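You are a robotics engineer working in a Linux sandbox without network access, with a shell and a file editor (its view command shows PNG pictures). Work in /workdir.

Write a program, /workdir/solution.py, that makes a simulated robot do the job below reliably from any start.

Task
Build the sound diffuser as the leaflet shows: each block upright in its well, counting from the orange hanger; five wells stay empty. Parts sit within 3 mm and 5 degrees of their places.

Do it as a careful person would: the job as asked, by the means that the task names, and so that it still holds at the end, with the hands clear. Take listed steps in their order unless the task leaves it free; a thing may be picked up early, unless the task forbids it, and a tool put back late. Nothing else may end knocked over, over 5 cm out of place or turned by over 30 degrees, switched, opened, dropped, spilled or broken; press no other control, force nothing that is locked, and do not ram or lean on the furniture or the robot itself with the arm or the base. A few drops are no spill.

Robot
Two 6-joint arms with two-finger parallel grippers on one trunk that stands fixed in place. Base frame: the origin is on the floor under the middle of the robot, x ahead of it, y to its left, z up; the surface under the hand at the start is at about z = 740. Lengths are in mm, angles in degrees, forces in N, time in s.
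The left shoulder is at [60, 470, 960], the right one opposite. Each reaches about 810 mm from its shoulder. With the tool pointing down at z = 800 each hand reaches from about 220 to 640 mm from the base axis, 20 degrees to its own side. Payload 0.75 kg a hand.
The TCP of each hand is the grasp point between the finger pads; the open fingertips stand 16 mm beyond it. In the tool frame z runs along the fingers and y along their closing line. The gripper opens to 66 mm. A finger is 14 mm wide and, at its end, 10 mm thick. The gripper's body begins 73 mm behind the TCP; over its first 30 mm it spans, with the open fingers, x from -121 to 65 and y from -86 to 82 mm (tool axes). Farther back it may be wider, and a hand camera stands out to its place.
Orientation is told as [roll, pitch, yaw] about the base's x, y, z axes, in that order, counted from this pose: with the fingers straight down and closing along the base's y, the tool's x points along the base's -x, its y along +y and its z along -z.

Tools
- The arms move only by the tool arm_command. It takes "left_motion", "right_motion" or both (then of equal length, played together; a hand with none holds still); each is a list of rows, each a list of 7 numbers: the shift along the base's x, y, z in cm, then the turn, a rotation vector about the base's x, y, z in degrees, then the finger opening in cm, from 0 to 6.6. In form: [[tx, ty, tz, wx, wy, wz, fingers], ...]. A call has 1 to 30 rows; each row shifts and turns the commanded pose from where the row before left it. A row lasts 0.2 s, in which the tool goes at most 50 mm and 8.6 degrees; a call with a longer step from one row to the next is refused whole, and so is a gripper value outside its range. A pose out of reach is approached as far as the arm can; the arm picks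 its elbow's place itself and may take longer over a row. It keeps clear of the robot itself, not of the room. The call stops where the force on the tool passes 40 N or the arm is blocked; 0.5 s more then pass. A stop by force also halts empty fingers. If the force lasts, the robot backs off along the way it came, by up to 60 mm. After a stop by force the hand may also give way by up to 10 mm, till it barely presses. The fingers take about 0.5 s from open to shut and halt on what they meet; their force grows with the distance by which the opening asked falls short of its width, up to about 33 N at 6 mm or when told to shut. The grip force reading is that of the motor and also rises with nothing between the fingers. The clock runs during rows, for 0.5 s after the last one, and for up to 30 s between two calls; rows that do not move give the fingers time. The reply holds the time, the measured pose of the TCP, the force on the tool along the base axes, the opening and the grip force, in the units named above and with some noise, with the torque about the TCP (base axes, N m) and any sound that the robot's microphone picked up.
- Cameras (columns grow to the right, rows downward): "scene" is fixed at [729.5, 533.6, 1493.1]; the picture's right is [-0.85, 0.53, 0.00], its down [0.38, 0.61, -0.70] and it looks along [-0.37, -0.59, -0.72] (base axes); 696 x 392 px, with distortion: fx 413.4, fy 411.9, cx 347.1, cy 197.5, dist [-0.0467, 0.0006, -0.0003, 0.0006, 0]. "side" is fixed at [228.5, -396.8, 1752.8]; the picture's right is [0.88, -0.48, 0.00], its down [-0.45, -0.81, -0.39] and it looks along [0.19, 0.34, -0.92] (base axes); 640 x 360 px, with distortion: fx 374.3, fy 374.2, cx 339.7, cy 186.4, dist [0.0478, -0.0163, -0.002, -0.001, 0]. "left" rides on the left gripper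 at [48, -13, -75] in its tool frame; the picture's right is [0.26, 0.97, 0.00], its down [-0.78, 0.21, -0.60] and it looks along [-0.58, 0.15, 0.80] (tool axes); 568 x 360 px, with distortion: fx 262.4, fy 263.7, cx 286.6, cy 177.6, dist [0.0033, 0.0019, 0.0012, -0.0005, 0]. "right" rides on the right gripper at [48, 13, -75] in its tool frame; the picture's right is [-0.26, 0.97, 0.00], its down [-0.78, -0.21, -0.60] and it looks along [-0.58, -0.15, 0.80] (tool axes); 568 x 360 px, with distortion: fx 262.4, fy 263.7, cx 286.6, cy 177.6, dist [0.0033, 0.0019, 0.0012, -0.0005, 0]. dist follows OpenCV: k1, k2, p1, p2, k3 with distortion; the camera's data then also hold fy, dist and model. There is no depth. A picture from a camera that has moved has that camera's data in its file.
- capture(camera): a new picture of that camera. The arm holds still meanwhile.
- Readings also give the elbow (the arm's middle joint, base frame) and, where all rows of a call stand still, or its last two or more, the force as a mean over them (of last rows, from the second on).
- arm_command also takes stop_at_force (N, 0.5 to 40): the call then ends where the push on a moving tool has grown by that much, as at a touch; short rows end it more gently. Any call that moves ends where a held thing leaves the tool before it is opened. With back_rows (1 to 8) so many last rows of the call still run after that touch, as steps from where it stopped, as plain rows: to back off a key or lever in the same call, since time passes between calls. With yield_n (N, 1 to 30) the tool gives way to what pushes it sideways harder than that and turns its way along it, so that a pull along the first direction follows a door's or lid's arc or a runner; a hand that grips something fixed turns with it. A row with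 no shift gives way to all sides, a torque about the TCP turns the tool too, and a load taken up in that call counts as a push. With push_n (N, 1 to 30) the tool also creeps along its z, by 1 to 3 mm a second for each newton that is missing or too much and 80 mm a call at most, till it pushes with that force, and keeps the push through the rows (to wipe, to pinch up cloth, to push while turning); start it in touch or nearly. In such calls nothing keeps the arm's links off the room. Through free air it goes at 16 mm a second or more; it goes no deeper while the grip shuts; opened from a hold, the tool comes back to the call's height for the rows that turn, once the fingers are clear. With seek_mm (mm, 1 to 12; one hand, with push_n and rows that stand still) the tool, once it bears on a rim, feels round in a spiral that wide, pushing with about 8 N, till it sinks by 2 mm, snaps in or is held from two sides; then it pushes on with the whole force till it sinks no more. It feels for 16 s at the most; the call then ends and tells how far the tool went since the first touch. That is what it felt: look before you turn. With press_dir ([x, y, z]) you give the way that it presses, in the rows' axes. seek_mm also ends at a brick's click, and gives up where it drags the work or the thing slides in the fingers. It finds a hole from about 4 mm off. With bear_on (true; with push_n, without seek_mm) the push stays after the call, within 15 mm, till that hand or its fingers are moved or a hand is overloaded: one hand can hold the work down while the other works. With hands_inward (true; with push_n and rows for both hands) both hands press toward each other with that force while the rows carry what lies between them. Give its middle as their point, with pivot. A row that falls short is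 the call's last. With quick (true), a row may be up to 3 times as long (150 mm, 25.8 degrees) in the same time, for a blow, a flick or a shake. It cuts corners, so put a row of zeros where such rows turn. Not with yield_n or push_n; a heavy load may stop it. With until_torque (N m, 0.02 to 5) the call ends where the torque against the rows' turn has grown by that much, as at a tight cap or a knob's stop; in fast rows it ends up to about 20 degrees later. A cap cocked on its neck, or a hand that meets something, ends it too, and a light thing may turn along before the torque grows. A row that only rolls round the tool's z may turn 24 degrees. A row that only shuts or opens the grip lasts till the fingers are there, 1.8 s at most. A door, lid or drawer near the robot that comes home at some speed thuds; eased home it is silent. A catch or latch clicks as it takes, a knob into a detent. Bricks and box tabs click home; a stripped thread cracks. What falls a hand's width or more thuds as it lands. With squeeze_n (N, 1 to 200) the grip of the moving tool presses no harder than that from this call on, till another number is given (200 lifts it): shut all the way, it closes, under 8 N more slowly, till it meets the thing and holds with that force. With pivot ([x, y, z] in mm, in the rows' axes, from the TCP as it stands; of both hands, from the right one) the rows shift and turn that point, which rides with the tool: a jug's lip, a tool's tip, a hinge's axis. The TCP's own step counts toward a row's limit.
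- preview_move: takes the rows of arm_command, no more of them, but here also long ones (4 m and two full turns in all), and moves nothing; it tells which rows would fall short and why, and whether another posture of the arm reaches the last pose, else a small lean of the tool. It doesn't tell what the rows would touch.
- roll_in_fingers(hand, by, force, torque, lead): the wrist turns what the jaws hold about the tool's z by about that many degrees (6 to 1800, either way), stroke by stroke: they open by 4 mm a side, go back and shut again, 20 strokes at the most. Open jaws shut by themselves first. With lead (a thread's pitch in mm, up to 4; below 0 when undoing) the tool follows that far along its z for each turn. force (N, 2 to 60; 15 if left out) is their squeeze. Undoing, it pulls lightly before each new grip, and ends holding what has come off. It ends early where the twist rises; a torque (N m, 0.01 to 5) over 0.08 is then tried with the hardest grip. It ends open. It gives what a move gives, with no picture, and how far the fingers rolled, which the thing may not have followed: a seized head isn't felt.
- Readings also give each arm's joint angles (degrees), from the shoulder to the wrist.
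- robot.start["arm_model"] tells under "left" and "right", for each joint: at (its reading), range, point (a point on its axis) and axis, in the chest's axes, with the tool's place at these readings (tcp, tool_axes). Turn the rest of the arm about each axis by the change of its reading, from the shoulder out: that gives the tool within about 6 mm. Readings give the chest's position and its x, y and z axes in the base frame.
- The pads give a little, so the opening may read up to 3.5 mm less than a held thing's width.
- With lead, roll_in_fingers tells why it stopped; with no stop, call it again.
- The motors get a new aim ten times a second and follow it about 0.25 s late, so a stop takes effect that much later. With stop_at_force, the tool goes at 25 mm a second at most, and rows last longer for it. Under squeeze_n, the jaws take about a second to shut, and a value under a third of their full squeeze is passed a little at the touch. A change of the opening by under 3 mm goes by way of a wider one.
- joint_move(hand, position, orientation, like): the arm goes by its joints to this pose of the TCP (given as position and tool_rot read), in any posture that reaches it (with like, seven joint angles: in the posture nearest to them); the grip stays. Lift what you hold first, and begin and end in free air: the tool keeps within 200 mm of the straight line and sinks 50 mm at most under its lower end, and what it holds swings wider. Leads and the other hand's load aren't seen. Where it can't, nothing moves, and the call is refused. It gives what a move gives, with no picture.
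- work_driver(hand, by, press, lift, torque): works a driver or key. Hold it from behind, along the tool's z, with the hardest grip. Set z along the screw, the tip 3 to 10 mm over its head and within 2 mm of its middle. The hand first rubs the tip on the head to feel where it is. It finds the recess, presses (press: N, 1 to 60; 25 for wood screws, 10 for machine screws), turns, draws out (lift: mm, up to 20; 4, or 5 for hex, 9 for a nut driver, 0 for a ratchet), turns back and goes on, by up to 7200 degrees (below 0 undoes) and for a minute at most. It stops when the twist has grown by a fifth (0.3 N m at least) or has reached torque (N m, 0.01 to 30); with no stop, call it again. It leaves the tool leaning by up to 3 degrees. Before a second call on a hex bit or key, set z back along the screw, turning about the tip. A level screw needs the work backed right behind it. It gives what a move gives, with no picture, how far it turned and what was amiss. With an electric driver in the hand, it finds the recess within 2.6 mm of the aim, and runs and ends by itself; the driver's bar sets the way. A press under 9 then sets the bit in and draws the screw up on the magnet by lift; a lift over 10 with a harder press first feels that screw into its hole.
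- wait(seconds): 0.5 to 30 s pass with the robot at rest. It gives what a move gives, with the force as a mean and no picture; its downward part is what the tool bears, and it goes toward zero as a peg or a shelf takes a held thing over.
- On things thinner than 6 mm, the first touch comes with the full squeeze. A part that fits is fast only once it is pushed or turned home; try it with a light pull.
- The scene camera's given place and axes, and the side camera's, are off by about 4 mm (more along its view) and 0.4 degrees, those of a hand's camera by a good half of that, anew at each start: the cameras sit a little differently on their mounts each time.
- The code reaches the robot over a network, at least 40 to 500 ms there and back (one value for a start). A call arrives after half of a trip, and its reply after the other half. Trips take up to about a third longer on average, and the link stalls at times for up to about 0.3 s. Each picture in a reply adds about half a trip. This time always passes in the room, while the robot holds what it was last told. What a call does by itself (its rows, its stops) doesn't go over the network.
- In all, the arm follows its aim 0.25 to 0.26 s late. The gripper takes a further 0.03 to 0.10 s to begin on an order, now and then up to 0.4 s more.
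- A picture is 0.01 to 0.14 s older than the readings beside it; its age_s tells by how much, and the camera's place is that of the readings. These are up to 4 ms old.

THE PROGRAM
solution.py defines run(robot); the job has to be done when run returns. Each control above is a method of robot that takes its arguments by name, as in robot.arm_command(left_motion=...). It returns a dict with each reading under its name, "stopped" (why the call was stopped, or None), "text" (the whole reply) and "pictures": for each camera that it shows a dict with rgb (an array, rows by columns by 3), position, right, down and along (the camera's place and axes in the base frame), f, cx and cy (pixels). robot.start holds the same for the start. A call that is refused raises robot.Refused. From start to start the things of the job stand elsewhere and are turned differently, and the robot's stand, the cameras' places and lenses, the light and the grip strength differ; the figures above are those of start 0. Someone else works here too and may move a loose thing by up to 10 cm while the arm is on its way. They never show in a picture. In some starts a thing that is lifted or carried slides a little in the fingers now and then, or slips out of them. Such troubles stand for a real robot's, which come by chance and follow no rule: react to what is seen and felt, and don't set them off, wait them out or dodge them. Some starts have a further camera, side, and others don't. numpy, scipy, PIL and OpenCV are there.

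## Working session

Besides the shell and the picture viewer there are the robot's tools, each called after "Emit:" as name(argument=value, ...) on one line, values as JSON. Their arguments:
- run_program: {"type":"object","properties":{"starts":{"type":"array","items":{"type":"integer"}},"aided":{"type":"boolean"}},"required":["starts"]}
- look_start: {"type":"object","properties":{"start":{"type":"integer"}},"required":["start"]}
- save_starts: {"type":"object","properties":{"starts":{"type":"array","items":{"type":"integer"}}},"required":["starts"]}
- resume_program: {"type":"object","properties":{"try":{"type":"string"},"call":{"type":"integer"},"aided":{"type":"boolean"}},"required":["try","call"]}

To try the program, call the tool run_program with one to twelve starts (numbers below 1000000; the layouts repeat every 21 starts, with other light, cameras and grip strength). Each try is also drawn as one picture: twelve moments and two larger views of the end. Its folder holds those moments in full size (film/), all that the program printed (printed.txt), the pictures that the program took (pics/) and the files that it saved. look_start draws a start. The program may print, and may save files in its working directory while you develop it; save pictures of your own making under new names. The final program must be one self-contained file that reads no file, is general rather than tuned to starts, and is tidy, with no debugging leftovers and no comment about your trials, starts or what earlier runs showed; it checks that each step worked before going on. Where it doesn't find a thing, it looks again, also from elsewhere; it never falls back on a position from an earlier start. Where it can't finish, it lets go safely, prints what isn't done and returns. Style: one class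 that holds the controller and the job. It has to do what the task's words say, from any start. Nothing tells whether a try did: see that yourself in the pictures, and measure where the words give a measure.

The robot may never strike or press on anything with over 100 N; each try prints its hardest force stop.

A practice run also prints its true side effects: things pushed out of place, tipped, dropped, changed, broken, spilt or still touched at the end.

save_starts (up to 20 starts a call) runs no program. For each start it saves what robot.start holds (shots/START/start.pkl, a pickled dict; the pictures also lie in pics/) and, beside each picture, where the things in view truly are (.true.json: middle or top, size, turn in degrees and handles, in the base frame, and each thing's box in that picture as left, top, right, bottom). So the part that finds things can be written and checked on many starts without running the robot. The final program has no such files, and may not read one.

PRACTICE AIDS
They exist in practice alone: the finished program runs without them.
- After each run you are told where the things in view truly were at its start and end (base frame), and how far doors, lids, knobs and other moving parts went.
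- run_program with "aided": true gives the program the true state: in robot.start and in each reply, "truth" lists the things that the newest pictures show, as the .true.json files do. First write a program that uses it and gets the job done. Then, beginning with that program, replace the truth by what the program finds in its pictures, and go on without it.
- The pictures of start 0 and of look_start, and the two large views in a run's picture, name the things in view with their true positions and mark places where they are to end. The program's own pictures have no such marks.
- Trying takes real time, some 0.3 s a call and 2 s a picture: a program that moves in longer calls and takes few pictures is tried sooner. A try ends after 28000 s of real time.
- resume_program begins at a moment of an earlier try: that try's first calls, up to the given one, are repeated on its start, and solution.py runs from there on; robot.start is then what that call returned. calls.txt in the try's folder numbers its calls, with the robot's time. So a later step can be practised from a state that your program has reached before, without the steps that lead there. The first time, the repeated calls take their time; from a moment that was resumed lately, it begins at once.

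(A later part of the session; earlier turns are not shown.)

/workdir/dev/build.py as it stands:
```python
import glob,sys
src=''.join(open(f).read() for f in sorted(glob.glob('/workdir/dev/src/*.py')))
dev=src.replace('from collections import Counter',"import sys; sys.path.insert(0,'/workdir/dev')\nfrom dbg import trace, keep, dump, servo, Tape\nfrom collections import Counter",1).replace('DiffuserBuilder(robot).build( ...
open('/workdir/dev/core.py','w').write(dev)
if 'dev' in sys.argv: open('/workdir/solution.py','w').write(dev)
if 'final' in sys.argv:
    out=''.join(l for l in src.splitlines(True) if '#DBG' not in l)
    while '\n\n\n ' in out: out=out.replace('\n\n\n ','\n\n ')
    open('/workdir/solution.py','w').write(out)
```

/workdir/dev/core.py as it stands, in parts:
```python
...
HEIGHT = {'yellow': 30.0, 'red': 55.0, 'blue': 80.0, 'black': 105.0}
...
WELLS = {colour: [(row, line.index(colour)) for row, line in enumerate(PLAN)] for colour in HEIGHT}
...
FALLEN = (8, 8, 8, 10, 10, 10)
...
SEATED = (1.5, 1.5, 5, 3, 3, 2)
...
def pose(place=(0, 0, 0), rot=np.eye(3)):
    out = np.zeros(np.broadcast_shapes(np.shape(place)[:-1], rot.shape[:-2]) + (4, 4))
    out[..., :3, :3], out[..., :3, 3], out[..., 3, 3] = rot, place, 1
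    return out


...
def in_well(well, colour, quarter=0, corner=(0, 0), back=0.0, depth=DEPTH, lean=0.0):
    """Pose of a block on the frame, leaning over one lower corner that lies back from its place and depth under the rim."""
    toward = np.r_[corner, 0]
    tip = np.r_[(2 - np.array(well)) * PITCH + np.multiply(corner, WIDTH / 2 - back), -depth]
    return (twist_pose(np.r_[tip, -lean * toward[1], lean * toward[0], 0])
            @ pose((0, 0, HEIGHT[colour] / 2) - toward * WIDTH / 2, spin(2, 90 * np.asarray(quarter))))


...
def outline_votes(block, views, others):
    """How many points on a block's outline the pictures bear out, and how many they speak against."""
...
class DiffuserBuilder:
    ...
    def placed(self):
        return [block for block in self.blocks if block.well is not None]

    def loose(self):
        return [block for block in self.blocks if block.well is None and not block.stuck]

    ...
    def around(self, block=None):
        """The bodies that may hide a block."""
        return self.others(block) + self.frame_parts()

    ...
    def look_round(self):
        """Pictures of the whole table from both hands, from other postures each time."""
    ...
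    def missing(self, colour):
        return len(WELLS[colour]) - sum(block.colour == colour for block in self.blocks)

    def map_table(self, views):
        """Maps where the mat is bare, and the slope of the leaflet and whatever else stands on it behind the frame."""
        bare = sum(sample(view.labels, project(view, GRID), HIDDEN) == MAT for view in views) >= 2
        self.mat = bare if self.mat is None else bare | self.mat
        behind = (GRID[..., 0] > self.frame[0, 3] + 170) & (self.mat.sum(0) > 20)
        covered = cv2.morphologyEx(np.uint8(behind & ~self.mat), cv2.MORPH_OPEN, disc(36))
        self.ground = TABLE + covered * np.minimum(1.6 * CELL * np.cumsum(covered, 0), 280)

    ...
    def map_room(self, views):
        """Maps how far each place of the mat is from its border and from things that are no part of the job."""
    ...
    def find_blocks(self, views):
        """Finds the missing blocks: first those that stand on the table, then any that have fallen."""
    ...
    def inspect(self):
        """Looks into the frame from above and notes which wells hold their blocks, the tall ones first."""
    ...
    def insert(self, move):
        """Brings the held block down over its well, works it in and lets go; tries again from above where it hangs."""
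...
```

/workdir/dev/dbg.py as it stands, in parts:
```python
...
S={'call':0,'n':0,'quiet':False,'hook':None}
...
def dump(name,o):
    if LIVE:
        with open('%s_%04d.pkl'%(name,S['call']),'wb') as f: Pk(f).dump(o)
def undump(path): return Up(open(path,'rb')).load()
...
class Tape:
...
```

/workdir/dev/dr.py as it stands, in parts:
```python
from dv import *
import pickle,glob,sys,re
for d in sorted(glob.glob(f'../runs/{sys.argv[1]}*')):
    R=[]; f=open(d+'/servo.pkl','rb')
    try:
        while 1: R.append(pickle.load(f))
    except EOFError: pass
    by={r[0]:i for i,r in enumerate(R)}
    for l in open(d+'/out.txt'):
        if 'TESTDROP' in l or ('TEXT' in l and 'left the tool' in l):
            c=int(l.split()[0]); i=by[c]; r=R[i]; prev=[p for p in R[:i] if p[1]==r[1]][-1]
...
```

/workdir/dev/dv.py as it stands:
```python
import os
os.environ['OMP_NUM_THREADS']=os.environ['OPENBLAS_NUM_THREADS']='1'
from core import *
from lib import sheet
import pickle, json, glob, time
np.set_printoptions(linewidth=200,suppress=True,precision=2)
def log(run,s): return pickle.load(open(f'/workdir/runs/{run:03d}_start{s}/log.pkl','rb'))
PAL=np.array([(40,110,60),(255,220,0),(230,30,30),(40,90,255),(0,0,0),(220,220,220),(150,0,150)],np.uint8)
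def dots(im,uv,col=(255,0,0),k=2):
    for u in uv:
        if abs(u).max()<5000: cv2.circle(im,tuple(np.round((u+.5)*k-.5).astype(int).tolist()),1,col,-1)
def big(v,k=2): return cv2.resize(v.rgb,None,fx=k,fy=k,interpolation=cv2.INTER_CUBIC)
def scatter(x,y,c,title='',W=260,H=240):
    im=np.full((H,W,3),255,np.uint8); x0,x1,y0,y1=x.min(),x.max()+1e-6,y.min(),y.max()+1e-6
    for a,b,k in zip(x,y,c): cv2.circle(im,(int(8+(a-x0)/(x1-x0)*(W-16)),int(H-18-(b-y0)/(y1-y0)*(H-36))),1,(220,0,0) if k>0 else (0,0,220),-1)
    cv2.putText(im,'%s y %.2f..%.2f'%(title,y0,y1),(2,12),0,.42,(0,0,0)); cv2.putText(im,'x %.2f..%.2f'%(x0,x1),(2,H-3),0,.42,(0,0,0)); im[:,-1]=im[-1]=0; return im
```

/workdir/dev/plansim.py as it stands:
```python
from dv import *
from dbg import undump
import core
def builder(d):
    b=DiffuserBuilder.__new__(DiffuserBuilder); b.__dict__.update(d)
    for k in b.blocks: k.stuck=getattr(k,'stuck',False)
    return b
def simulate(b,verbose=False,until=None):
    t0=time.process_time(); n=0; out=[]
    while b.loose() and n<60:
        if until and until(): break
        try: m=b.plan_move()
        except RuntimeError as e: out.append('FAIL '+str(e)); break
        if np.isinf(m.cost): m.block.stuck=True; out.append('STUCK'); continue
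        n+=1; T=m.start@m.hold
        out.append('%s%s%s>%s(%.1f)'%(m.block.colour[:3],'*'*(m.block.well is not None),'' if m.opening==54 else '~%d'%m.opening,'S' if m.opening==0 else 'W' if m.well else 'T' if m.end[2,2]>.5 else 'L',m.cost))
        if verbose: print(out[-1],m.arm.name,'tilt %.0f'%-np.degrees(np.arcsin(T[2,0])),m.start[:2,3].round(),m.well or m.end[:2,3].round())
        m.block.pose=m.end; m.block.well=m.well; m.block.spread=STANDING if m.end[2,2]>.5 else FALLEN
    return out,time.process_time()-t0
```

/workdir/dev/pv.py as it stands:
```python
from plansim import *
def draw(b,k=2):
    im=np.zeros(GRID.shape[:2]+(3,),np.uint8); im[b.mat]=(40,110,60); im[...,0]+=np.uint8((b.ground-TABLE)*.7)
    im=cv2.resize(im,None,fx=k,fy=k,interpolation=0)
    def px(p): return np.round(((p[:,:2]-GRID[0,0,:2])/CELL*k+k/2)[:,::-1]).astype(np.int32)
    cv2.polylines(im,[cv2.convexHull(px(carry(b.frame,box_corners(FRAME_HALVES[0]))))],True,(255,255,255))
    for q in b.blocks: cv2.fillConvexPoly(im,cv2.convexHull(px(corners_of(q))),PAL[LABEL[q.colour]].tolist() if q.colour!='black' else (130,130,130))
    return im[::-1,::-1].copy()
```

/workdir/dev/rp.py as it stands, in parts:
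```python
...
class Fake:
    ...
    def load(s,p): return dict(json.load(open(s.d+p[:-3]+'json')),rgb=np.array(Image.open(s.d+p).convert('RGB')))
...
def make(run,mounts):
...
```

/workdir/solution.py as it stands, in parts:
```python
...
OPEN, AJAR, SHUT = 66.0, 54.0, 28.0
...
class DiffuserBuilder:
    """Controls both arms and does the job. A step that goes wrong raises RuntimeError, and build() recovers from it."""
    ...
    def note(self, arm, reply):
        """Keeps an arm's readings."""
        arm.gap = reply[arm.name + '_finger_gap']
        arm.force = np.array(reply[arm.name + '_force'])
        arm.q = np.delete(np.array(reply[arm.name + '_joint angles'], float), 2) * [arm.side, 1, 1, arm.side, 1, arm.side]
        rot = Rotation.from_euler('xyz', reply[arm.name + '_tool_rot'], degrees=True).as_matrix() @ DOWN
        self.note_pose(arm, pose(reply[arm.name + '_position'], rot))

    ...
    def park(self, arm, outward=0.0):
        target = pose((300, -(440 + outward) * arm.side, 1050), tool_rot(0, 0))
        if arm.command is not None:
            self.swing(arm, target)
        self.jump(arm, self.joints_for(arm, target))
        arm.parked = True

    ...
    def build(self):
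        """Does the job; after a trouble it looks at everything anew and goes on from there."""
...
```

View /workdir/dev/z.png

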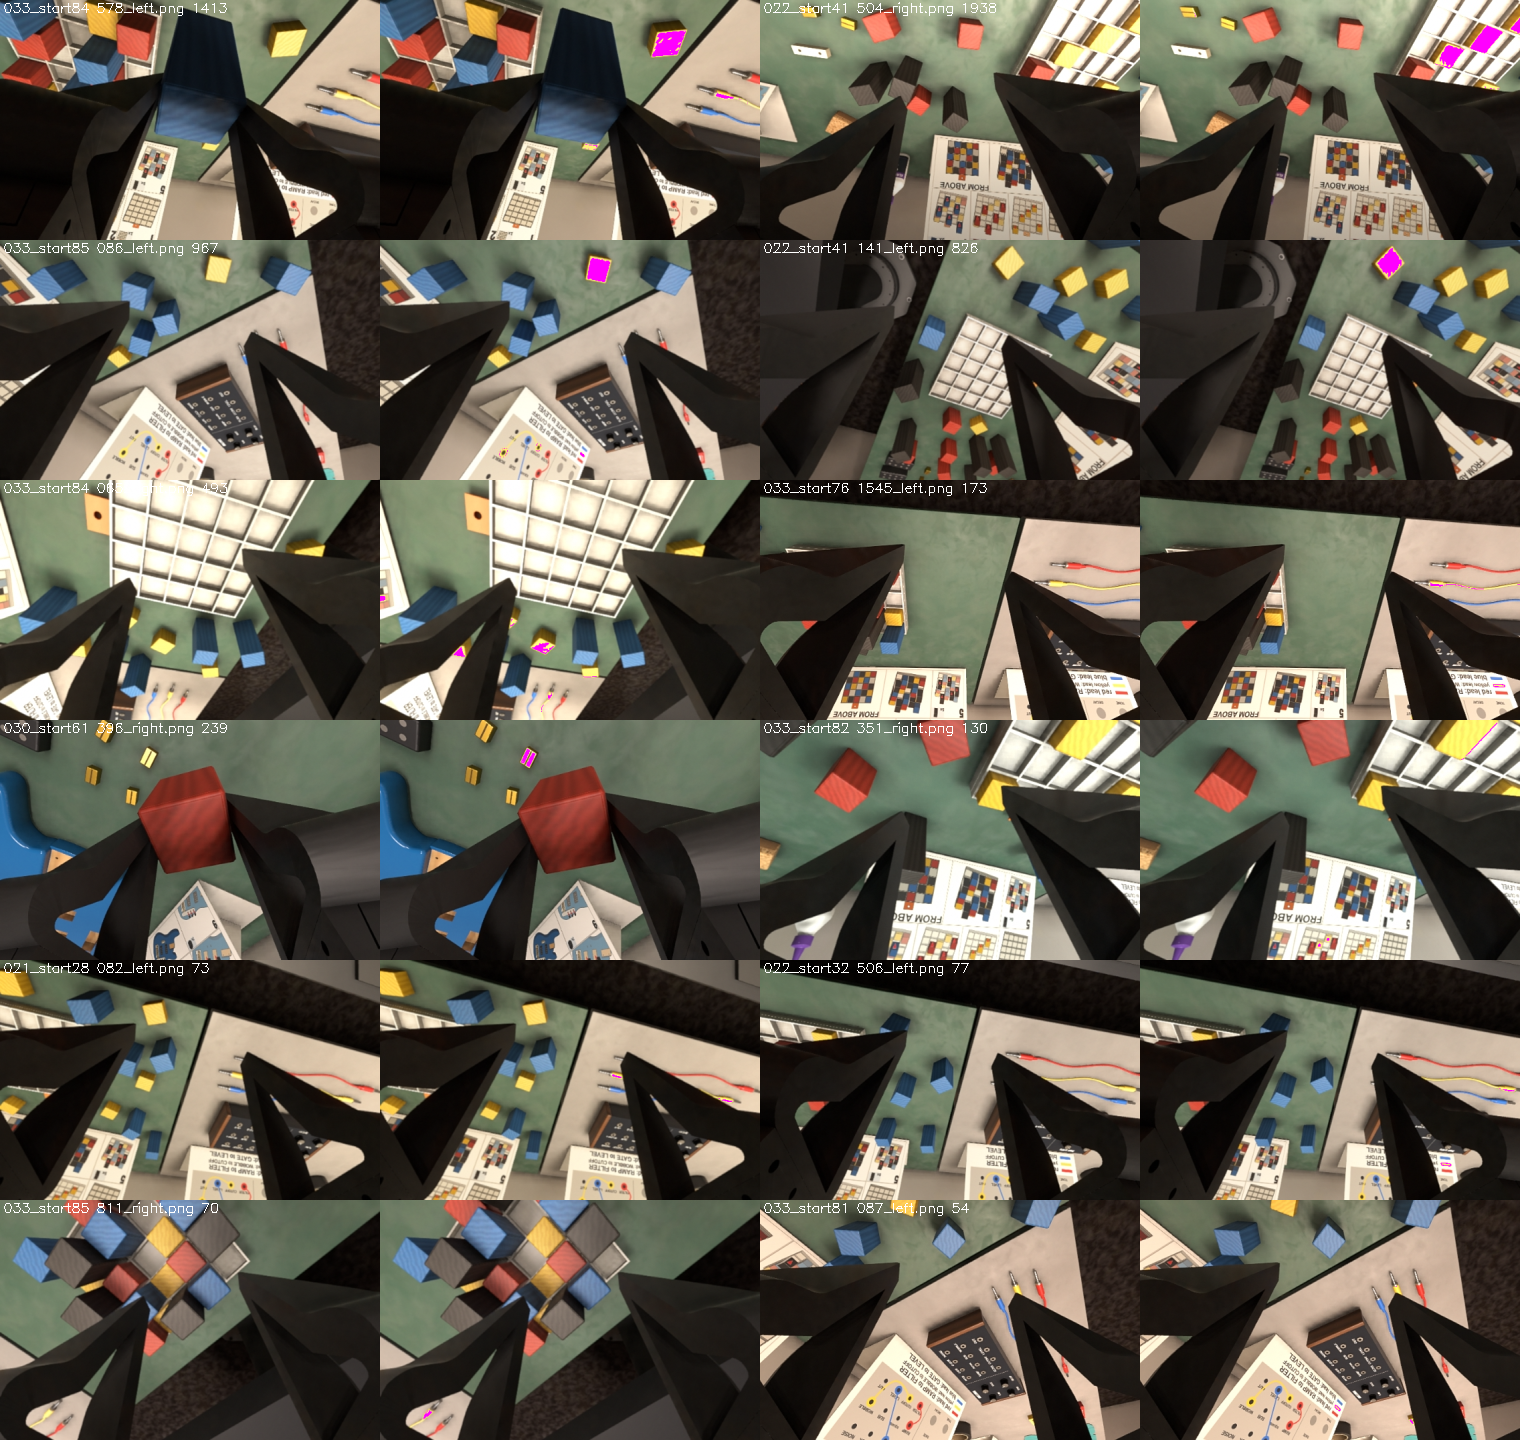

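```bash
cd /workdir/dev; awk '$1>=780 && $1<=791' ../runs/033_start76/calls.txt; (python rp.py 033_start84 > /tmp/o84.txt 2>&1 &) ; cat > /tmp/s76.py <<'E'
import sys; sys.path.insert(0,'/workdir/dev')
from rp import *
import plansim
b,R=make('033_start76',MOUNTS)
d,views,i=pickle.load(open('/tmp/033_start76.pkl','rb')); d={k:v for k,v in d.items() if k not in('robot','survey')}; b.__dict__.update(d)
b.blocks=[Record(colour=c,well=w,pose=b.frame@in_well(w,c),spread=SEATED,stuck=False) for c in ('yellow','red','blue') for w in WELLS[c]]
R.i=R.list.index('847_left.png'); b.arms['left'].parked=False; b.arms['right'].parked=True
b.inspect(); print(R.last,[(k.colour,k.well) for k in b.placed() if k.colour=='black'],len(b.placed()))
b.blocks=b.placed(); allv=[]
for _ in range(3):
    views=b.look_round(); allv+=views; b.map_table(views); b.find_blocks(views); b.map_room(views)
    print(R.last,[b.missing(c) for c in HEIGHT],[(k.colour,k.pose[:3,3].round(),k.pose[:3,2].round(2),k.votes) for k in b.loose()])
    if not any(map(b.missing,HEIGHT)): break
for k in b.loose():
    if k.spread==FALLEN: print([tuple(np.round(outline_votes(k,[v],b.around(k))).astype(int).tolist()) for v in allv])
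pickle.dump(({k:v for k,v in vars(b).items() if k not in('robot','survey')},allv,R.i),open('/tmp/s76.pkl','wb'))
print(plansim.simulate(b,True))
E
time python /tmp/s76.py; cat /tmp/o84.txt
```

```text
780 1464.6 s arm_command
781 1466.1 s arm_command
782 1466.2 s capture
783 1469.2 s arm_command
784 1470.5 s arm_command
785 1471.9 s arm_command
786 1475.7 s arm_command
787 1476.5 s joint_move
788 1479.7 s arm_command
789 1479.9 s capture
790 1483.2 s arm_command
791 1483.2 s capture
   0   frame [-1.51  0.77 -0.41] 50 52 [0.23 0.09 0.11]
   0   outline 0 0
   0   inspect black (0, 3) [ 1.32 -0.44 -1.09  0.   -0.14 -0.54] 536 619 1.00  IS
   0   inspect black (1, 1) [ 0.6   2.88  2.33  1.68  0.68 -0.34] 180 593 0.21  
   0   inspect black (2, 0) [-0.11 -1.    4.35 -2.07  0.7   0.65] 120 439 0.05  
   0   inspect black (3, 4) [ 0.79  3.15  3.97  1.29 -2.07 -5.35] 215 807 0.26  
   0   inspect black (4, 2) [ 0.93 -0.56 -1.08 -0.04  0.12  0.04] 450 598 0.88  IS
   0   inspect blue (0, 0) [ 0.36 -0.09 -0.6  -0.11 -0.42 -0.18] 389 473 1.00 WAS IS
   0   inspect blue (1, 2) [ 1.19 -0.18 -1.11 -0.12 -0.23 -0.08] 591 679 1.00 WAS IS
   0   inspect blue (2, 4) [ 1.18 -0.34 -1.35  0.1  -0.03 -0.12] 636 754 0.96 WAS IS
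   0   inspect blue (3, 1) [ 0.47  0.36 -0.93  0.38  0.15 -0.06] 354 450 0.93 WAS IS
   0   inspect blue (4, 3) [ 0.91  0.19 -0.88  0.76  0.22  0.32] 444 616 0.91 WAS IS
   0   inspect red (0, 2) [ 0.08  0.32 -0.65  0.34  1.99  0.02] 187 252 1.00 WAS IS
   0   inspect red (1, 4) [ 0.93 -0.56 -1.5   0.18  0.95 -0.57] 342 436 0.98 WAS IS
   0   inspect red (2, 1) [ 0.39  0.71 -0.8   0.56  0.69  0.25] 278 360 1.00 WAS IS
   0   inspect red (3, 3) [ 0.8  -0.46 -1.14 -0.07  0.14  0.22] 418 549 0.95 WAS IS
   0   inspect red (4, 0) [0.82 0.05 0.09 0.19 0.49 0.29] 130 167 0.90 WAS IS
   0   inspect yellow (0, 4) [ 1.45 -0.07 -0.6   1.94 -1.59  0.82] 144 179 1.00 WAS IS
   0   inspect yellow (1, 0) [ 0.83  0.37 -1.23  1.21 -0.78  1.06] 178 226 1.00 WAS IS
   0   inspect yellow (2, 3) [ 0.85 -0.03 -0.9  -0.33  1.03 -0.17] 247 296 1.00 WAS IS
   0   inspect yellow (3, 2) [ 0.1   0.54 -1.12 -2.22  0.38  0.22] 125 190 1.00 WAS IS
   0   inspect yellow (4, 1) [ 0.08 -0.25 -1.72  0.07  1.99  0.24] 83 115 0.90 WAS IS
866_right.png [('black', (0, 3)), ('black', (4, 2))] 17
   0   found black [ 468.96 -213.53  792.46] [-0. -0.  1.] [608   0] True
   0   found black [ 447.3  -448.96  791.01] [-0. -0.  1.] [338   5] True
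   0   found black [553.98  73.86 792.44] [-0.  0.  1.] [35 63] False
   0   found black [ 500.04 -669.34  792.16] [-0. -0.  1.] [ 22 107] True
   0   found black [ 549.18 -708.75  792.52] [0. 0. 1.] [ 21 108] True
   0   found black [248.68 467.07 792.37] [0. 0. 1.] [ 52 114] True
   0   found black [ 236.19 -316.7   793.12] [ 0. -0.  1.] [ 59 136] True
   0   found black [253.6  468.02 792.56] [-0.  0.  1.] [ 32 163] True
   0   found black [604.48  45.78 758.94] [-1.   -0.01 -0.  ] [356  10] True
   0   found black [602.58  46.03 755.76] [-0.95  0.3   0.03] [60 32] False
   0   found black [587.55  94.92 747.34] [-0.99  0.17  0.01] [12 11] False
   0   found black [395.02  58.81 772.81] [-0.95  0.25 -0.21] [89 32] False
   0   found black [577.33  62.05 751.69] [-0.99 -0.06  0.08] [7 1] False
   0   found black [581.81  44.86 775.84] [-0.93  0.21 -0.3 ] [117  54] False
   0   found black [451.67 105.06 809.34] [-0.98 -0.14 -0.11] [38 69] True
   0   found black [542.14  47.87 797.32] [-0.82 -0.42  0.39] [110  74] False
   0   found black [490.44  67.71 809.44] [-0.96  0.29 -0.04] [48 71] False
   0   found black [487.8   95.03 794.32] [-0.72  0.68 -0.16] [45 62] False
   0   found black [457.37 117.34 808.83] [-0.87 -0.22 -0.44] [44 87] False
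   0   found black [574.55  42.58 786.94] [-0.81  0.48 -0.34] [148  87] False
   0   found black [ 964.15 -540.25  773.85] [-0.87  0.47 -0.11] [148 126] True
   0   found black [497.27  92.53 798.37] [-0.93  0.08 -0.35] [55 87] False
   0   found black [495.49  84.6  802.63] [-0.62  0.78  0.03] [ 30 107] False
   0   found black [ 990.41 -489.15  759.68] [-0.86  0.51 -0.04] [119 121] True
   0   found black [ 910.93 -194.71  777.87] [-1.   -0.05 -0.03] [211 159] True
902_left.png [0, 0, 0, 0] [('black', array([ 469., -214.,  792.]), array([-0.,  0.,  1.]), (np.int64(608), np.float64(0.0))), ('black', array([ 447., -449.,  791.]), array([0., 0., 1.]), (np.int64(338), np.float64(5.8999999999999995))), ('black', array([604.,  46., 759.]), array([ 0.36,  0.93, -0.  ]), (np.int64(356), np.float64(10.2)))]
[(54, 0), (4, 0), (53, 0), (0, 0), (0, 0), (24, 0), (107, 3), (19, 0), (40, 2), (3, 0), (0, 0), (0, 0), (0, 0), (36, 0), (47, 0), (29, 4)]
blu*>T(0.2) left tilt 10 [499. 118.] [480. 416.]
blu*>T(0.1) left tilt 5 [541. 203.] [392. 408.]
bla*>T(0.4) left tilt 30 [541.  76.] [548. 392.]
bla~0>S(15.4) left tilt 30 [604.  46.] [601.  26.]
bla>L(7.9) right tilt 40 [601.  26.] [ 340. -180.]
bla>T(1.1) right tilt -25 [ 340. -180.] [ 576. -220.]
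blu>W(0.1) left tilt 10 [392. 408.] (1, 2)
blu>W(0.0) left tilt 10 [480. 416.] (0, 0)
bla>W(0.3) left tilt 30 [548. 392.] (0, 3)
bla>T(2.1) right tilt 0 [ 447. -449.] [308. -24.]
bla>W(0.1) left tilt 5 [308. -24.] (1, 1)
bla>T(2.1) right tilt 0 [ 469. -214.] [308. -20.]
bla>W(0.1) left tilt 5 [308. -20.] (2, 0)
bla>W(0.6) right tilt 30 [ 576. -220.] (3, 4)
(['blu*>T(0.2)', 'blu*>T(0.1)', 'bla*>T(0.4)', 'bla~0>S(15.4)', 'bla>L(7.9)', 'bla>T(1.1)', 'blu>W(0.1)', 'blu>W(0.0)', 'bla>W(0.3)', 'bla>T(2.1)', 'bla>W(0.1)', 'bla>T(2.1)', 'bla>W(0.1)', 'bla>W(0.6)'], 69.861897107)
   0   outline 0 0
   0   outline 0 2
   0   outline 0 0
   0   outline 0 0
   0   outline 0 0
   0   outline 0 0
   0   outline 0 1
   0   outline 0 0
   0   outline 0 0
   0   outline 0 0
   0   outline 0 1
   0   outline 0 0
   0 calibrated left 12 12 [  0.42  -0.41   0.12  -0.93  -1.29  -1.35   0.    -0.04  -0.19  -0.11  -5.89 -10.92  -2.37   0.04   0.3   -1.82  -0.31  -1.02  -0.04   0.     0.02]
   0   outline 0 0
   0   outline 0 3
   0   outline 0 0
   0   outline 0 0
   0   outline 0 0
   0   outline 0 0
   0   outline 0 0
   0   outline 0 0
   0   outline 0 0
   0   outline 0 3
   0   outline 0 2
   0   outline 0 0
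   0 calibrated right 12 12 [ -0.81  -0.25   0.05   2.66   0.31   1.35   0.    -0.13  -0.4   -0.18  -2.8  -12.9   -3.     0.07   0.33   2.85  -1.15  -3.26  -0.13   0.17   0.09]
   0 frame [464. -90. 769.] 0.0 [array([33.71, -5.55, -0.01,  5.6 ], dtype=float32), array([31.68, -9.76, -2.59, -6.48], dtype=float32)]
   0   found black [ 416.46 -280.03  791.6 ] [ 0. -0.  1.] [795   7] True
   0   found blue [396.9   75.99 779.29] [ 0. -0.  1.] [699   2] True
   0   found blue [658.36  72.71 779.93] [ 0. -0.  1.] [639   0] True
   0   found black [ 598.92 -403.    791.66] [ 0. -0.  1.] [647   0] True
   0   found blue [507.37 229.04 779.24] [ 0. -0.  1.] [605   3] True
   0   found red [ 323.9  -291.51  766.94] [-0. -0.  1.] [573   1] True
   0   found black [ 568.21 -239.08  791.37] [ 0. -0.  1.] [572  13] True
   0   found blue [560.85 167.11 779.08] [ 0. -0.  1.] [534   0] True
   0   found yellow [548.78  78.05 754.91] [ 0. -0.  1.] [486   1] True
   0   found red [ 502.56 -255.74  767.16] [ 0. -0.  1.] [523   5] True
   0   found blue [315.56  58.9  779.46] [-0. -0.  1.] [514  13] True
   0   found yellow [341.92 196.67 754.22] [0. 0. 1.] [505   6] True
   0   found yellow [ 304.09 -110.75  754.68] [-0.  0.  1.] [439  10] True
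   0   found red [ 481.69 -333.38  767.1 ] [ 0. -0.  1.] [473   6] True
   0   found black [ 372.3  -430.31  791.93] [-0. -0.  1.] [567  36] True
   0   found yellow [467.52 130.27 754.38] [ 0. -0.  1.] [443   2] True
   0   found red [ 505.55 -407.49  767.08] [-0. -0.  1.] [434   0] True
   0   found black [ 703.88 -378.13  791.94] [ 0. -0.  1.] [352  10] True
   0   found yellow [642.   190.96 754.42] [0. 0. 1.] [275   9] True
   0   found red [ 637.29 -244.93  766.29] [ 0. -0.  1.] [357   0] True
   0   found black [ 704.43 -379.02  792.32] [-0. -0.  1.] [0 0] False
   0   found blue [ 382.43 -722.9   779.88] [ 0. -0.  1.] [46 48] True
   0   found blue [ 376.79 -681.74  780.05] [0. 0. 1.] [75 50] True
   0   found black [ 718.56 -394.64  790.45] [ 0. -0.  1.] [102 105] False
   0   found blue [ 377.19 -676.06  780.1 ] [ 0. -0.  1.] [78 51] True
   0   found red [ 504.39 -407.39  767.34] [ 0. -0.  1.] [0 0] False
   0   found black [ 253.22 -490.2   791.34] [-0. -0.  1.] [ 99 167] True
   0   found yellow [ 737.52 -233.54  754.91] [-0. -0.  1.] [ 59 160] True
[5, 5, 5, 5] 44
real	1m49.001s
user	1m46.620s
sys	0m0.773s
```

```bash
cd /workdir/dev; cp /tmp/s76.pkl s76.pkl; python build.py dev; python - <<'E'
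s=open('/workdir/solution.py').read()
s=s.replace('''    DiffuserBuilder(Tape(robot)).build()''','''    import pickle
    d, _, _ = pickle.load(open('/workdir/dev/s76.pkl', 'rb'))
    b = DiffuserBuilder.__new__(DiffuserBuilder); b.__dict__.update(d); b.robot = Tape(robot)
    b.blocks = b.placed()
    for arm in b.arms.values():
        b.note(arm, robot.start); arm.command = None; arm.opening = OPEN
    for arm in b.arms.values():
        b.park(arm)
    b.build()''')
open('/workdir/solution.py','w').write(s)
E
tail -14 ../solution.py; cat allplan.py; (nohup python allplan.py > /tmp/allplan.txt 2>&1 &)
```

```text
            except (RuntimeError, self.robot.Refused) as trouble:
                print(f'Trouble: {trouble}.')


def run(robot):
    import pickle
    d, _, _ = pickle.load(open('/workdir/dev/s76.pkl', 'rb'))
    b = DiffuserBuilder.__new__(DiffuserBuilder); b.__dict__.update(d); b.robot = Tape(robot)
    b.blocks = b.placed()
    for arm in b.arms.values():
        b.note(arm, robot.start); arm.command = None; arm.opening = OPEN
    for arm in b.arms.values():
        b.park(arm)
    b.build()
from pv import *
import dbg; dbg.S['quiet']=True
def get(s):
    g=sorted(glob.glob(f'../runs/*_start{s}/survey_*.pkl'))
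    if not os.path.exists(f'b_{s}.pkl'):
        if g:
            run=os.path.dirname(g[-1]); d,V=undump(sorted(glob.glob(run+'/survey_*.pkl'))[0]); b=builder(d)
        elif os.path.exists(f'cal7_{s}.pkl'):
            b,L=pickle.load(open(f'cal7_{s}.pkl','rb')); V=[v for v in L['views'] if v.name in SIDE]; b.mat=None; b.blocks=[]; b.frame[2,3]=RIM; b.map_table(V); b.find_blocks(V)
        else: return
        b.votes=0; b.map_room(V); pickle.dump(b,open(f'b_{s}.pkl','wb'))
    return pickle.load(open(f'b_{s}.pkl','rb'))
if __name__=='__main__':
  for s in map(int,sys.argv[1:]):
    b=get(s)
    if b is None: continue
    print(s,len(b.blocks),simulate(b,len(sys.argv)==2),flush=True)
    if len(b.placed())<20:
        c=next(c for c in HEIGHT if b.open_wells(c)); print('    wells',b.open_wells(c),'stuck',[(k.colour,k.pose[:2,3].round(),round(heading(k.pose))) for k in b.blocks if k.well is None and not np.isfinite(b.pick_costs(k).costs.min())])
```

Emit:
resume_program(try="033_start76", call=787)

```text
start 76: the program ran to its end; ended at 4024 s after 1199 calls; force stops 1, the hardest at 45 N; side effects: none; picture: runs/034_start76/film.png
truly, at the start (base frame, mm): diffuser block middle [303.0, 145.0, 780.0], turned -120.0 degrees; diffuser block middle [307.0, 68.0, 767.0], turned 65.0 degrees; diffuser block middle [354.0, -65.0, 792.0], turned 40.0 degrees; diffuser block middle [409.0, 411.0, 755.0], turned -132.0 degrees; diffuser block middle [498.0, 274.0, 755.0], turned 89.0 degrees; diffuser block middle [551.0, -213.0, 792.0], turned 72.0 degrees; diffuser block middle [535.0, 408.0, 780.0], turned 77.0 degrees; diffuser block middle [495.0, -114.0, 767.0], turned -81.0 degrees; diffuser block middle [476.0, -211.0, 792.0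], turned -112.0 degrees; diffuser block middle [652.0, -68.0, 767.0], turned 137.0 degrees; diffuser block middle [556.0, 316.0, 755.0], turned 13.0 degrees; diffuser block middle [385.0, 324.0, 780.0], turned -151.0 degrees; diffuser block middle [706.0, 226.0, 780.0], turned -172.0 degrees; diffuser block middle [608.0, 413.0, 755.0], turned 28.0 degrees; diffuser block middle [566.0, -72.0, 767.0], turned 18.0 degrees; diffuser block middle [356.0, -131.0, 792.0], turned 96.0 degrees
truly, at the end (base frame, mm): diffuser block middle [550.0, 204.0, 798.0], turned -90.0 degrees; diffuser block middle [507.0, 35.0, 785.0], turned 180.0 degrees; diffuser block middle [381.0, 120.0, 810.0], turned 90.0 degrees; diffuser block middle [508.0, 204.0, 773.0], turned 180.0 degrees; diffuser block middle [465.0, 78.0, 773.0], turned 180.0 degrees; diffuser block middle [507.0, 162.0, 810.0], turned 180.0 degrees; diffuser block middle [465.0, 36.0, 798.0], turned 90.0 degrees; diffuser block middle [550.0, 119.0, 785.0], turned 90.0 degrees; diffuser block middle [465.0, 204.0, 810.0], turned 0.0 degrees; diffuser block middle [465.0, 162.0, 785.0], turned -90.0 degrees; diffuser block middle [549.0, 35.0, 773.0], turned 0.0 degrees; diffuser block middle [508.0, 119.0, 798.0], turned 179.0 degrees; diffuser block middle [423.0, 163.0, 798.0], turned 180.0 degrees; diffuser block middle [381.0, 163.0, 773.0], turned -1.0 degrees; diffuser block middle [423.0, 78.0, 785.0], turned 89.0 degrees; diffuser block middle [422.0, 36.0, 810.0], turned 0.0 degrees
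Trouble: a black block is not where it should be.
Trouble: the right arm fell short: out of reach.
Trouble: the left arm fell short: stopped in row 10 (left hand): the held thing left the tool; the commanded pose is now the measured one.
Trouble: the fingers did not get down beside the black block.
Trouble: a black block is not where it should be.
The diffuser is complete.
```

```bash
cd /workdir/dev; python build.py final; cp ../solution.py final_v3.py; diff final_v2.py final_v3.py; cd ../runs/034_start76; ls -l --time-style=full-iso solution.py out.txt printed.txt; ls -l --time-style=full-iso pics | sort -k7 | awk 'NR%90==2{print $7,$9}'; grep -n -E "MOVE|TEXT|swept|Trouble" out.txt | cut -c1-230; ps aux --sort=-%cpu | head -4 | cut -c1-160
```

```text
204,206c204,206
< def hand_parts(opening):
<     """The corners of convex bodies that enclose the hand, in the tool's frame."""
<     rings = [[(x, opening / 2 + y, z) for x in xs for y in (0, thick)] for z, *xs, thick in FINGER_SECTIONS]
---
> def hand_parts(opening, free=0.0):
>     """The corners of convex bodies, in the tool's frame, that enclose the hand and all but free mm between its fingers."""
>     rings = [[(x, y, z) for x in xs for y in (free / 2, opening / 2 + thick)] for z, *xs, thick in FINGER_SECTIONS]
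350c350
<     """Labels each pixel by its colour relative to that of the green mat."""
---
>     """Labels each pixel by its colour relative to that of the green mat; overexposed yellow looks paler."""
357c357,358
<     labels[(blue < -0.33) & (red > 0) & (red < 0.6)] = LABEL['yellow']
---
>     pale = np.interp(light + mat[1], np.log([225, 250]), [-0.33, -0.05])
>     labels[(blue < pale) & (red > 0) & (red < 0.6)] = LABEL['yellow']
1166c1167
<             astride = self.block_gaps(tools.reshape(-1, 4, 4), hand_parts(opening), [block]).reshape(len(ways), -1) > 3
---
>             astride = self.block_gaps(tools.reshape(-1, 4, 4), hand_parts(opening, opening), [block]).reshape(len(ways), -1) > 3
1434a1436,1440
>         x, y, _ = block.pose[:3, 3] - arm.shoulder
>         view = self.look_at(arm, block.pose[:3, 3], np.degrees(np.arctan2(y, x)), 20, 960)
>         if view is None or np.less(*outline_votes(block, [view], self.around(block))):
>             raise RuntimeError(f'a {block.colour} block is not where it should be')
>         self.check_room(view, move.start[:3, 3])
1436,1437d1441
<         self.check_room(self.picture(arm.name), move.start[:3, 3])
<         self.confirm(arm, block, block.spread)
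-rw-r--r-- 1 agent agent 62779 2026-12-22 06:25:34.497073482 +0000 out.txt
-rw-r--r-- 1 agent agent   376 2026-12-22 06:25:48.973073980 +0000 printed.txt
-rw-r--r-- 1 agent agent 92096 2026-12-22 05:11:03.989250235 +0000 solution.py
00:00:00.000000000 1000_left.json
00:00:00.000000000 1115_right.json
00:00:00.000000000 1223_left.json
00:00:00.000000000 1331_left.json
00:00:00.000000000 1446_right.json
00:00:00.000000000 1604_right.json
00:00:00.000000000 1818_right.json
00:00:00.000000000 2000_right.json
00:00:00.000000000 894_left.json
00:00:00.000000000 997_left.json
85: 126 MOVE blue left tilt 10.0 open 54.0 from [552. 211.] 0 to [572. 412.] -10 cost 0.1 up 1.0>1.0
97: 142 MOVE black left tilt 35.0 open 54.0 from [392. 118.] -1 to [ 320. -136.] -73 cost 0.6 up 0.7>1.0
109: 159 MOVE blue left tilt 15.0 open 54.0 from [377.  76.] -1 to [484. 412.] -24 cost 0.2 up 1.0>1.0
121: 177 MOVE black right tilt 15.0 open 54.0 from [544.  56.] 18 to [ 568. -272.] 50 cost 0.2 up 0.7>1.0
219: 312 MOVE black right tilt 15.0 open 54.0 from [542.  57.] 90 to [ 568. -280.] -24 cost 0.8 up 0.7>1.0
223: 319 TEXT arm_command None | ['right hand out of reach, approached as far as the arm can: row 7 (row 7: joint 2 at its end (1 is at the shoulder); short by 4.0 mm and 1.0 degrees)', "right joints allow a turn about the tool's 
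343: 447 MOVE black right tilt 15.0 open 54.0 from [543.  57.] 4 to [ 564. -272.] -32 cost 0.2 up 0.7>1.0
357: 467 MOVE black left tilt 50.0 open 54.0 from [679.  51.] 25 to [576. 312.] 26 cost 21.4 up 0.0>0.0
364: 480 TEXT arm_command stopped in row 10 (left hand): the held thing left the tool; the commanded pose is now the measured one | ["left joints allow a turn about the tool's z of: [190.0, -160.0]", 'stops so far: 1, the hardest 
422: 539 MOVE black left tilt 50.0 open 54.0 from [615.  81.] -163 to [392. -64.] -35 cost 20.6 up -0.2>0.0
485: 607 MOVE black left tilt 50.0 open 54.0 from [609.  78.] 112 to [ 420. -156.] -73 cost 1.4 up 0.2>1.0
498: 627 MOVE red right tilt 5.0 open 54.0 from [ 487. -116.] 11 to [316. -16.] 62 cost 4.9 up 1.0>1.0
510: 646 MOVE blue left tilt 10.0 open 54.0 from [500. 118.] -90 to [404. 396.] 35 cost 0.2 up 1.0>1.0
522: 665 MOVE red left tilt 15.0 open 54.0 from [316. -17.] -118 to ((0, 2), array([-1, -1])) 0 cost 0.1 up 1.0>1.0
552: 702 MOVE black right tilt 0.0 open 54.0 from [ 319. -137.] 17 to [ 344. -232.] -39 cost 0.0 up 1.0>1.0
564: 721 MOVE red right tilt 50.0 open 54.0 from [ 704. -146.] 52 to [316.  12.] 132 cost 3.3 up 1.0>1.0
580: 743 MOVE red left tilt 0.0 open 54.0 from [316.  11.] -138 to ((2, 1), array([1, 1])) -90 cost 0.1 up 1.0>1.0
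601: 772 MOVE blue left tilt 0.0 open 54.0 from [575. 410.] -11 to ((3, 1), array([-1, -1])) 0 cost 0.1 up 1.0>1.0
651: 831 MOVE blue left tilt 10.0 open 54.0 from [377. 320.] 30 to ((1, 2), array([-1, -1])) 0 cost 0.1 up 1.0>1.0
684: 870 MOVE blue left tilt 0.0 open 54.0 from [403. 396.] 35 to ((4, 3), array([-1, -1])) 0 cost 0.0 up 1.0>1.0
703: 894 MOVE blue left tilt 10.0 open 54.0 from [487. 411.] -24 to ((0, 0), array([1, 1])) -90 cost 0.0 up 1.0>1.0
723: 919 MOVE black left tilt 45.0 open 54.0 from [ 419. -155.] -73 to ((0, 3), array([-1, -1])) 0 cost 0.7 up 1.0>1.0
744: 946 MOVE black right tilt 40.0 open 54.0 from [ 563. -271.] 58 to ((4, 2), array([-1,  1])) 90 cost 0.5 up 1.0>1.0
777: 987 MOVE black right tilt 0.0 open 54.0 from [ 446. -448.] -65 to [312. -16.] 30 cost 2.1 up 1.0>1.0
789:1004 MOVE black left tilt 5.0 open 54.0 from [310. -16.] -59 to ((1, 1), array([1, 1])) -90 cost 0.1 up 1.0>1.0
813:1036 MOVE black right tilt 0.0 open 54.0 from [ 469. -213.] -22 to [312. -20.] 67 cost 2.1 up 1.0>1.0
825:1054 MOVE black left tilt 10.0 open 54.0 from [311. -19.] -113 to ((2, 0), array([1, 1])) -90 cost 0.1 up 1.0>1.0
850:1086 MOVE black right tilt 25.0 open 54.0 from [ 341. -232.] 52 to ((3, 4), array([-1,  1])) 90 cost 0.7 up 1.0>1.0
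USER       PID %CPU %MEM    VSZ   RSS TTY      STAT START   TIME COMMAND
agent    14654  4.3  0.0   5740  2752 ?        S    06:30   0:00 bash /dev/fd/3
root         1  0.8  0.3  67964 13656 ?        S<Ll Dec21   7:37 /process_api --firecracker-init --addr 0.0.0.0:2024 --max-ws-buffer-size 32768 --block-local-co
```

View /workdir/runs/034_start76/film.png

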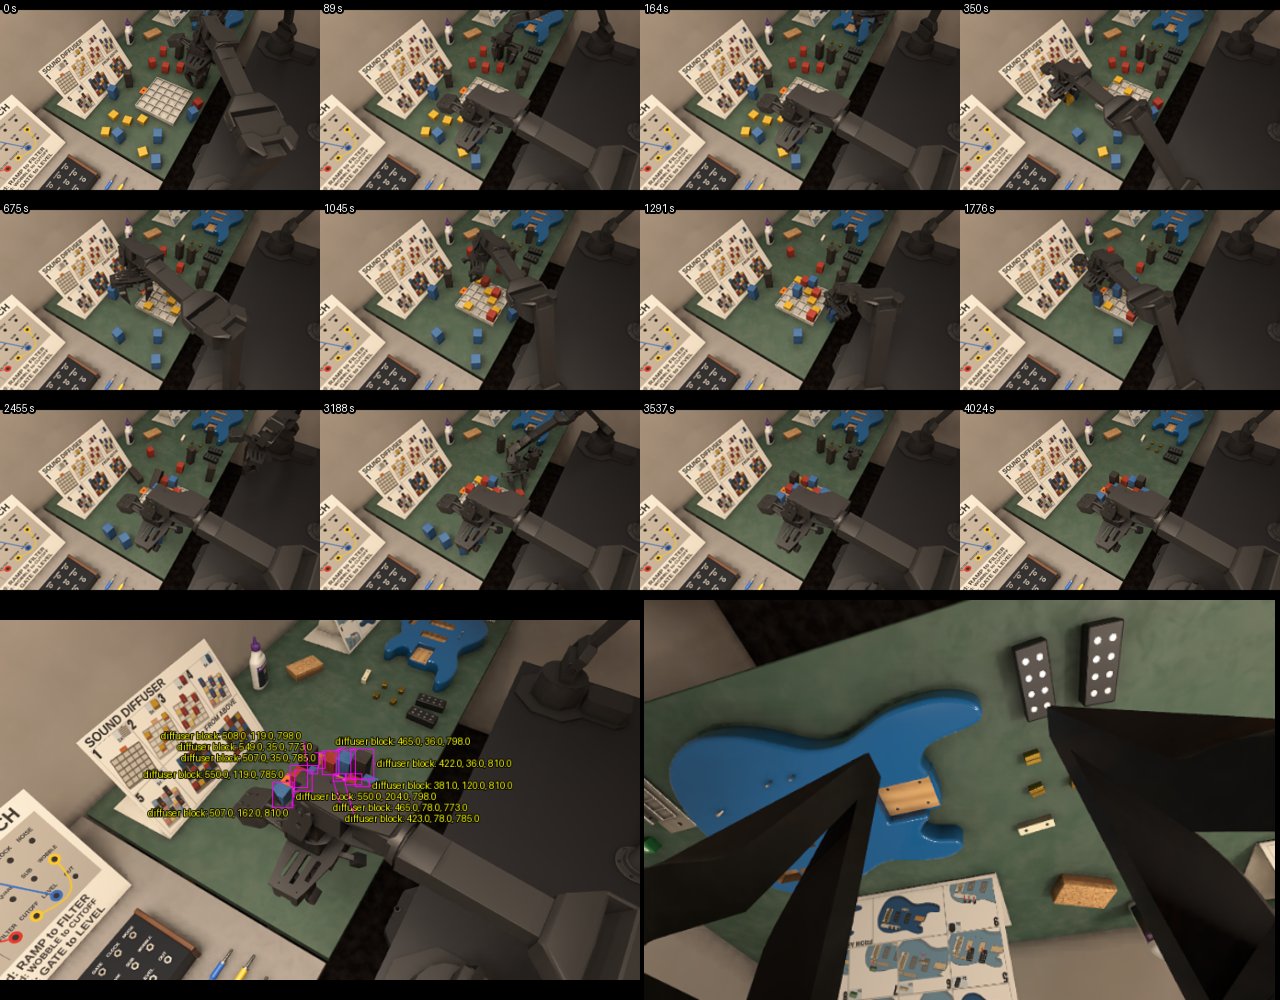

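```bash
cd /workdir/runs; for d in 033_* 030_* 031_* 032_* 028_* 027_* 026_* 025_* 024_*; do echo $d $(stat -c %y $d/solution.py | cut -c12-19) $(stat -c %y $d/printed.txt | cut -c12-19) $(wc -l < $d/calls.txt); done; grep -n "hardest\|stops so far" 034_start76/out.txt | cut -c1-420; cd ..; python /tmp/un.py; python -c "import solution"; grep -c DBG solution.py; grep -n "pickle\|open(" solution.py
```

```text
033_start76 03:34:37 04:58:10 1781
033_start77 03:35:38 04:23:07 899
033_start78 03:34:37 04:19:15 808
033_start79 03:34:35 04:24:46 1009
033_start80 03:35:38 04:18:52 796
033_start81 03:35:06 04:21:52 848
033_start82 03:35:05 04:21:21 880
033_start83 03:35:09 04:28:49 1032
033_start84 03:35:39 04:41:02 1411
033_start85 03:34:37 04:14:43 764
033_start86 03:35:06 04:22:49 821
033_start87 03:35:34 04:22:08 795
030_start57 01:07:27 02:06:19 882
030_start58 01:07:53 02:00:23 773
030_start59 01:07:56 02:02:34 817
030_start60 01:07:27 01:19:05 262
030_start61 01:08:19 02:03:27 846
030_start62 01:07:26 02:13:41 966
030_start63 01:07:56 02:06:56 894
030_start64 01:07:25 01:59:21 784
030_start75 01:07:53 01:53:24 708
031_start57 02:21:21 02:53:47 787
031_start60 02:21:19 02:52:39 741
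032_start60 02:56:46 03:07:22 789
028_start12 21:57:27 23:12:23 1641
028_start16 21:57:28 23:33:14 1940
028_start3 21:57:28 23:12:55 1736
028_start8 21:57:27 22:51:34 1146
027_start1 20:39:03 20:39:04 458
026_start1 20:13:30 20:25:14 296
025_start1 20:05:24 20:11:16 125
024_start1 19:58:44 20:04:23 107
223: 319 TEXT arm_command None | ['right hand out of reach, approached as far as the arm can: row 7 (row 7: joint 2 at its end (1 is at the shoulder); short by 4.0 mm and 1.0 degrees)', "right joints allow a turn about the tool's z of: [260.0, -80.0]", 'stops so far: 1, the hardest at 45 N']
364: 480 TEXT arm_command stopped in row 10 (left hand): the held thing left the tool; the commanded pose is now the measured one | ["left joints allow a turn about the tool's z of: [190.0, -160.0]", 'stops so far: 1, the hardest at 45 N', 'stopped in row 10 (left hand): the held thing left the tool; the commanded pose is now the measured one']
unused method __init__
unused fn run
attrs never read []
undefined {'trouble'}
0
```

```bash
cd /workdir/dev; cat > /tmp/reg.py <<'E'
import sys; sys.path.insert(0,'/workdir/dev')
from dv import *
import dbg, final_v3 as N, final_v2 as O, plansim, copy
from collections import Counter
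from multiprocessing import Pool
dbg.S['quiet']=True
def make(M,d,V):
    b=M.DiffuserBuilder.__new__(M.DiffuserBuilder); b.__dict__.update(copy.deepcopy(d)); b.snags=Counter(); b.rng=np.random.default_rng(0)
    for k in b.blocks: k.stuck=False
    b.votes=0; b.map_room(V); return b
def one(f):
    try:
        d,V=dbg.undump(f); b=make(N,d,V); n=len(b.blocks); out,t=plansim.simulate(b)
        print(f.split('/')[-2],n,'placed',len(b.placed()),'moves',len(out),'maxcost',max(float(o.split('(')[1][:-1]) for o in out if '(' in o),[o for o in out if 'FAIL' in o or 'STUCK' in o or '>S' in o or '>L' in o or '*' in o],'%.0fs'%t,flush=True)
    except Exception as e: print(f,'ERR',repr(e),flush=True)
if __name__=='__main__':
    F={}
    for r in sorted(glob.glob('/workdir/runs/02[0-3]_start*')):
        g=sorted(glob.glob(r+'/survey_*.pkl'))
        if g: F[int(r.split('start')[1])%21]=g[0]
    print(len(F),flush=True); Pool(2).map(one,list(F.values()),1)
E
timeout 420 python /tmp/reg.py
```

```text
20
021_start22 20 placed 20 moves 25 maxcost 2.3 [] 65s
021_start23 20 placed 20 moves 24 maxcost 6.7 [] 71s
021_start24 20 placed 20 moves 24 maxcost 4.7 [] 74s
021_start25 20 placed 20 moves 26 maxcost 5.4 [] 85s
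021_start26 20 placed 20 moves 25 maxcost 5.1 [] 62s
021_start27 20 placed 20 moves 28 maxcost 6.3 [] 97s
021_start28 20 placed 20 moves 23 maxcost 2.7 [] 69s
021_start30 20 placed 20 moves 24 maxcost 2.1 [] 65s
022_start29 20 placed 20 moves 22 maxcost 1.9 [] 66s
022_start31 20 placed 20 moves 22 maxcost 2.4 [] 49s
```

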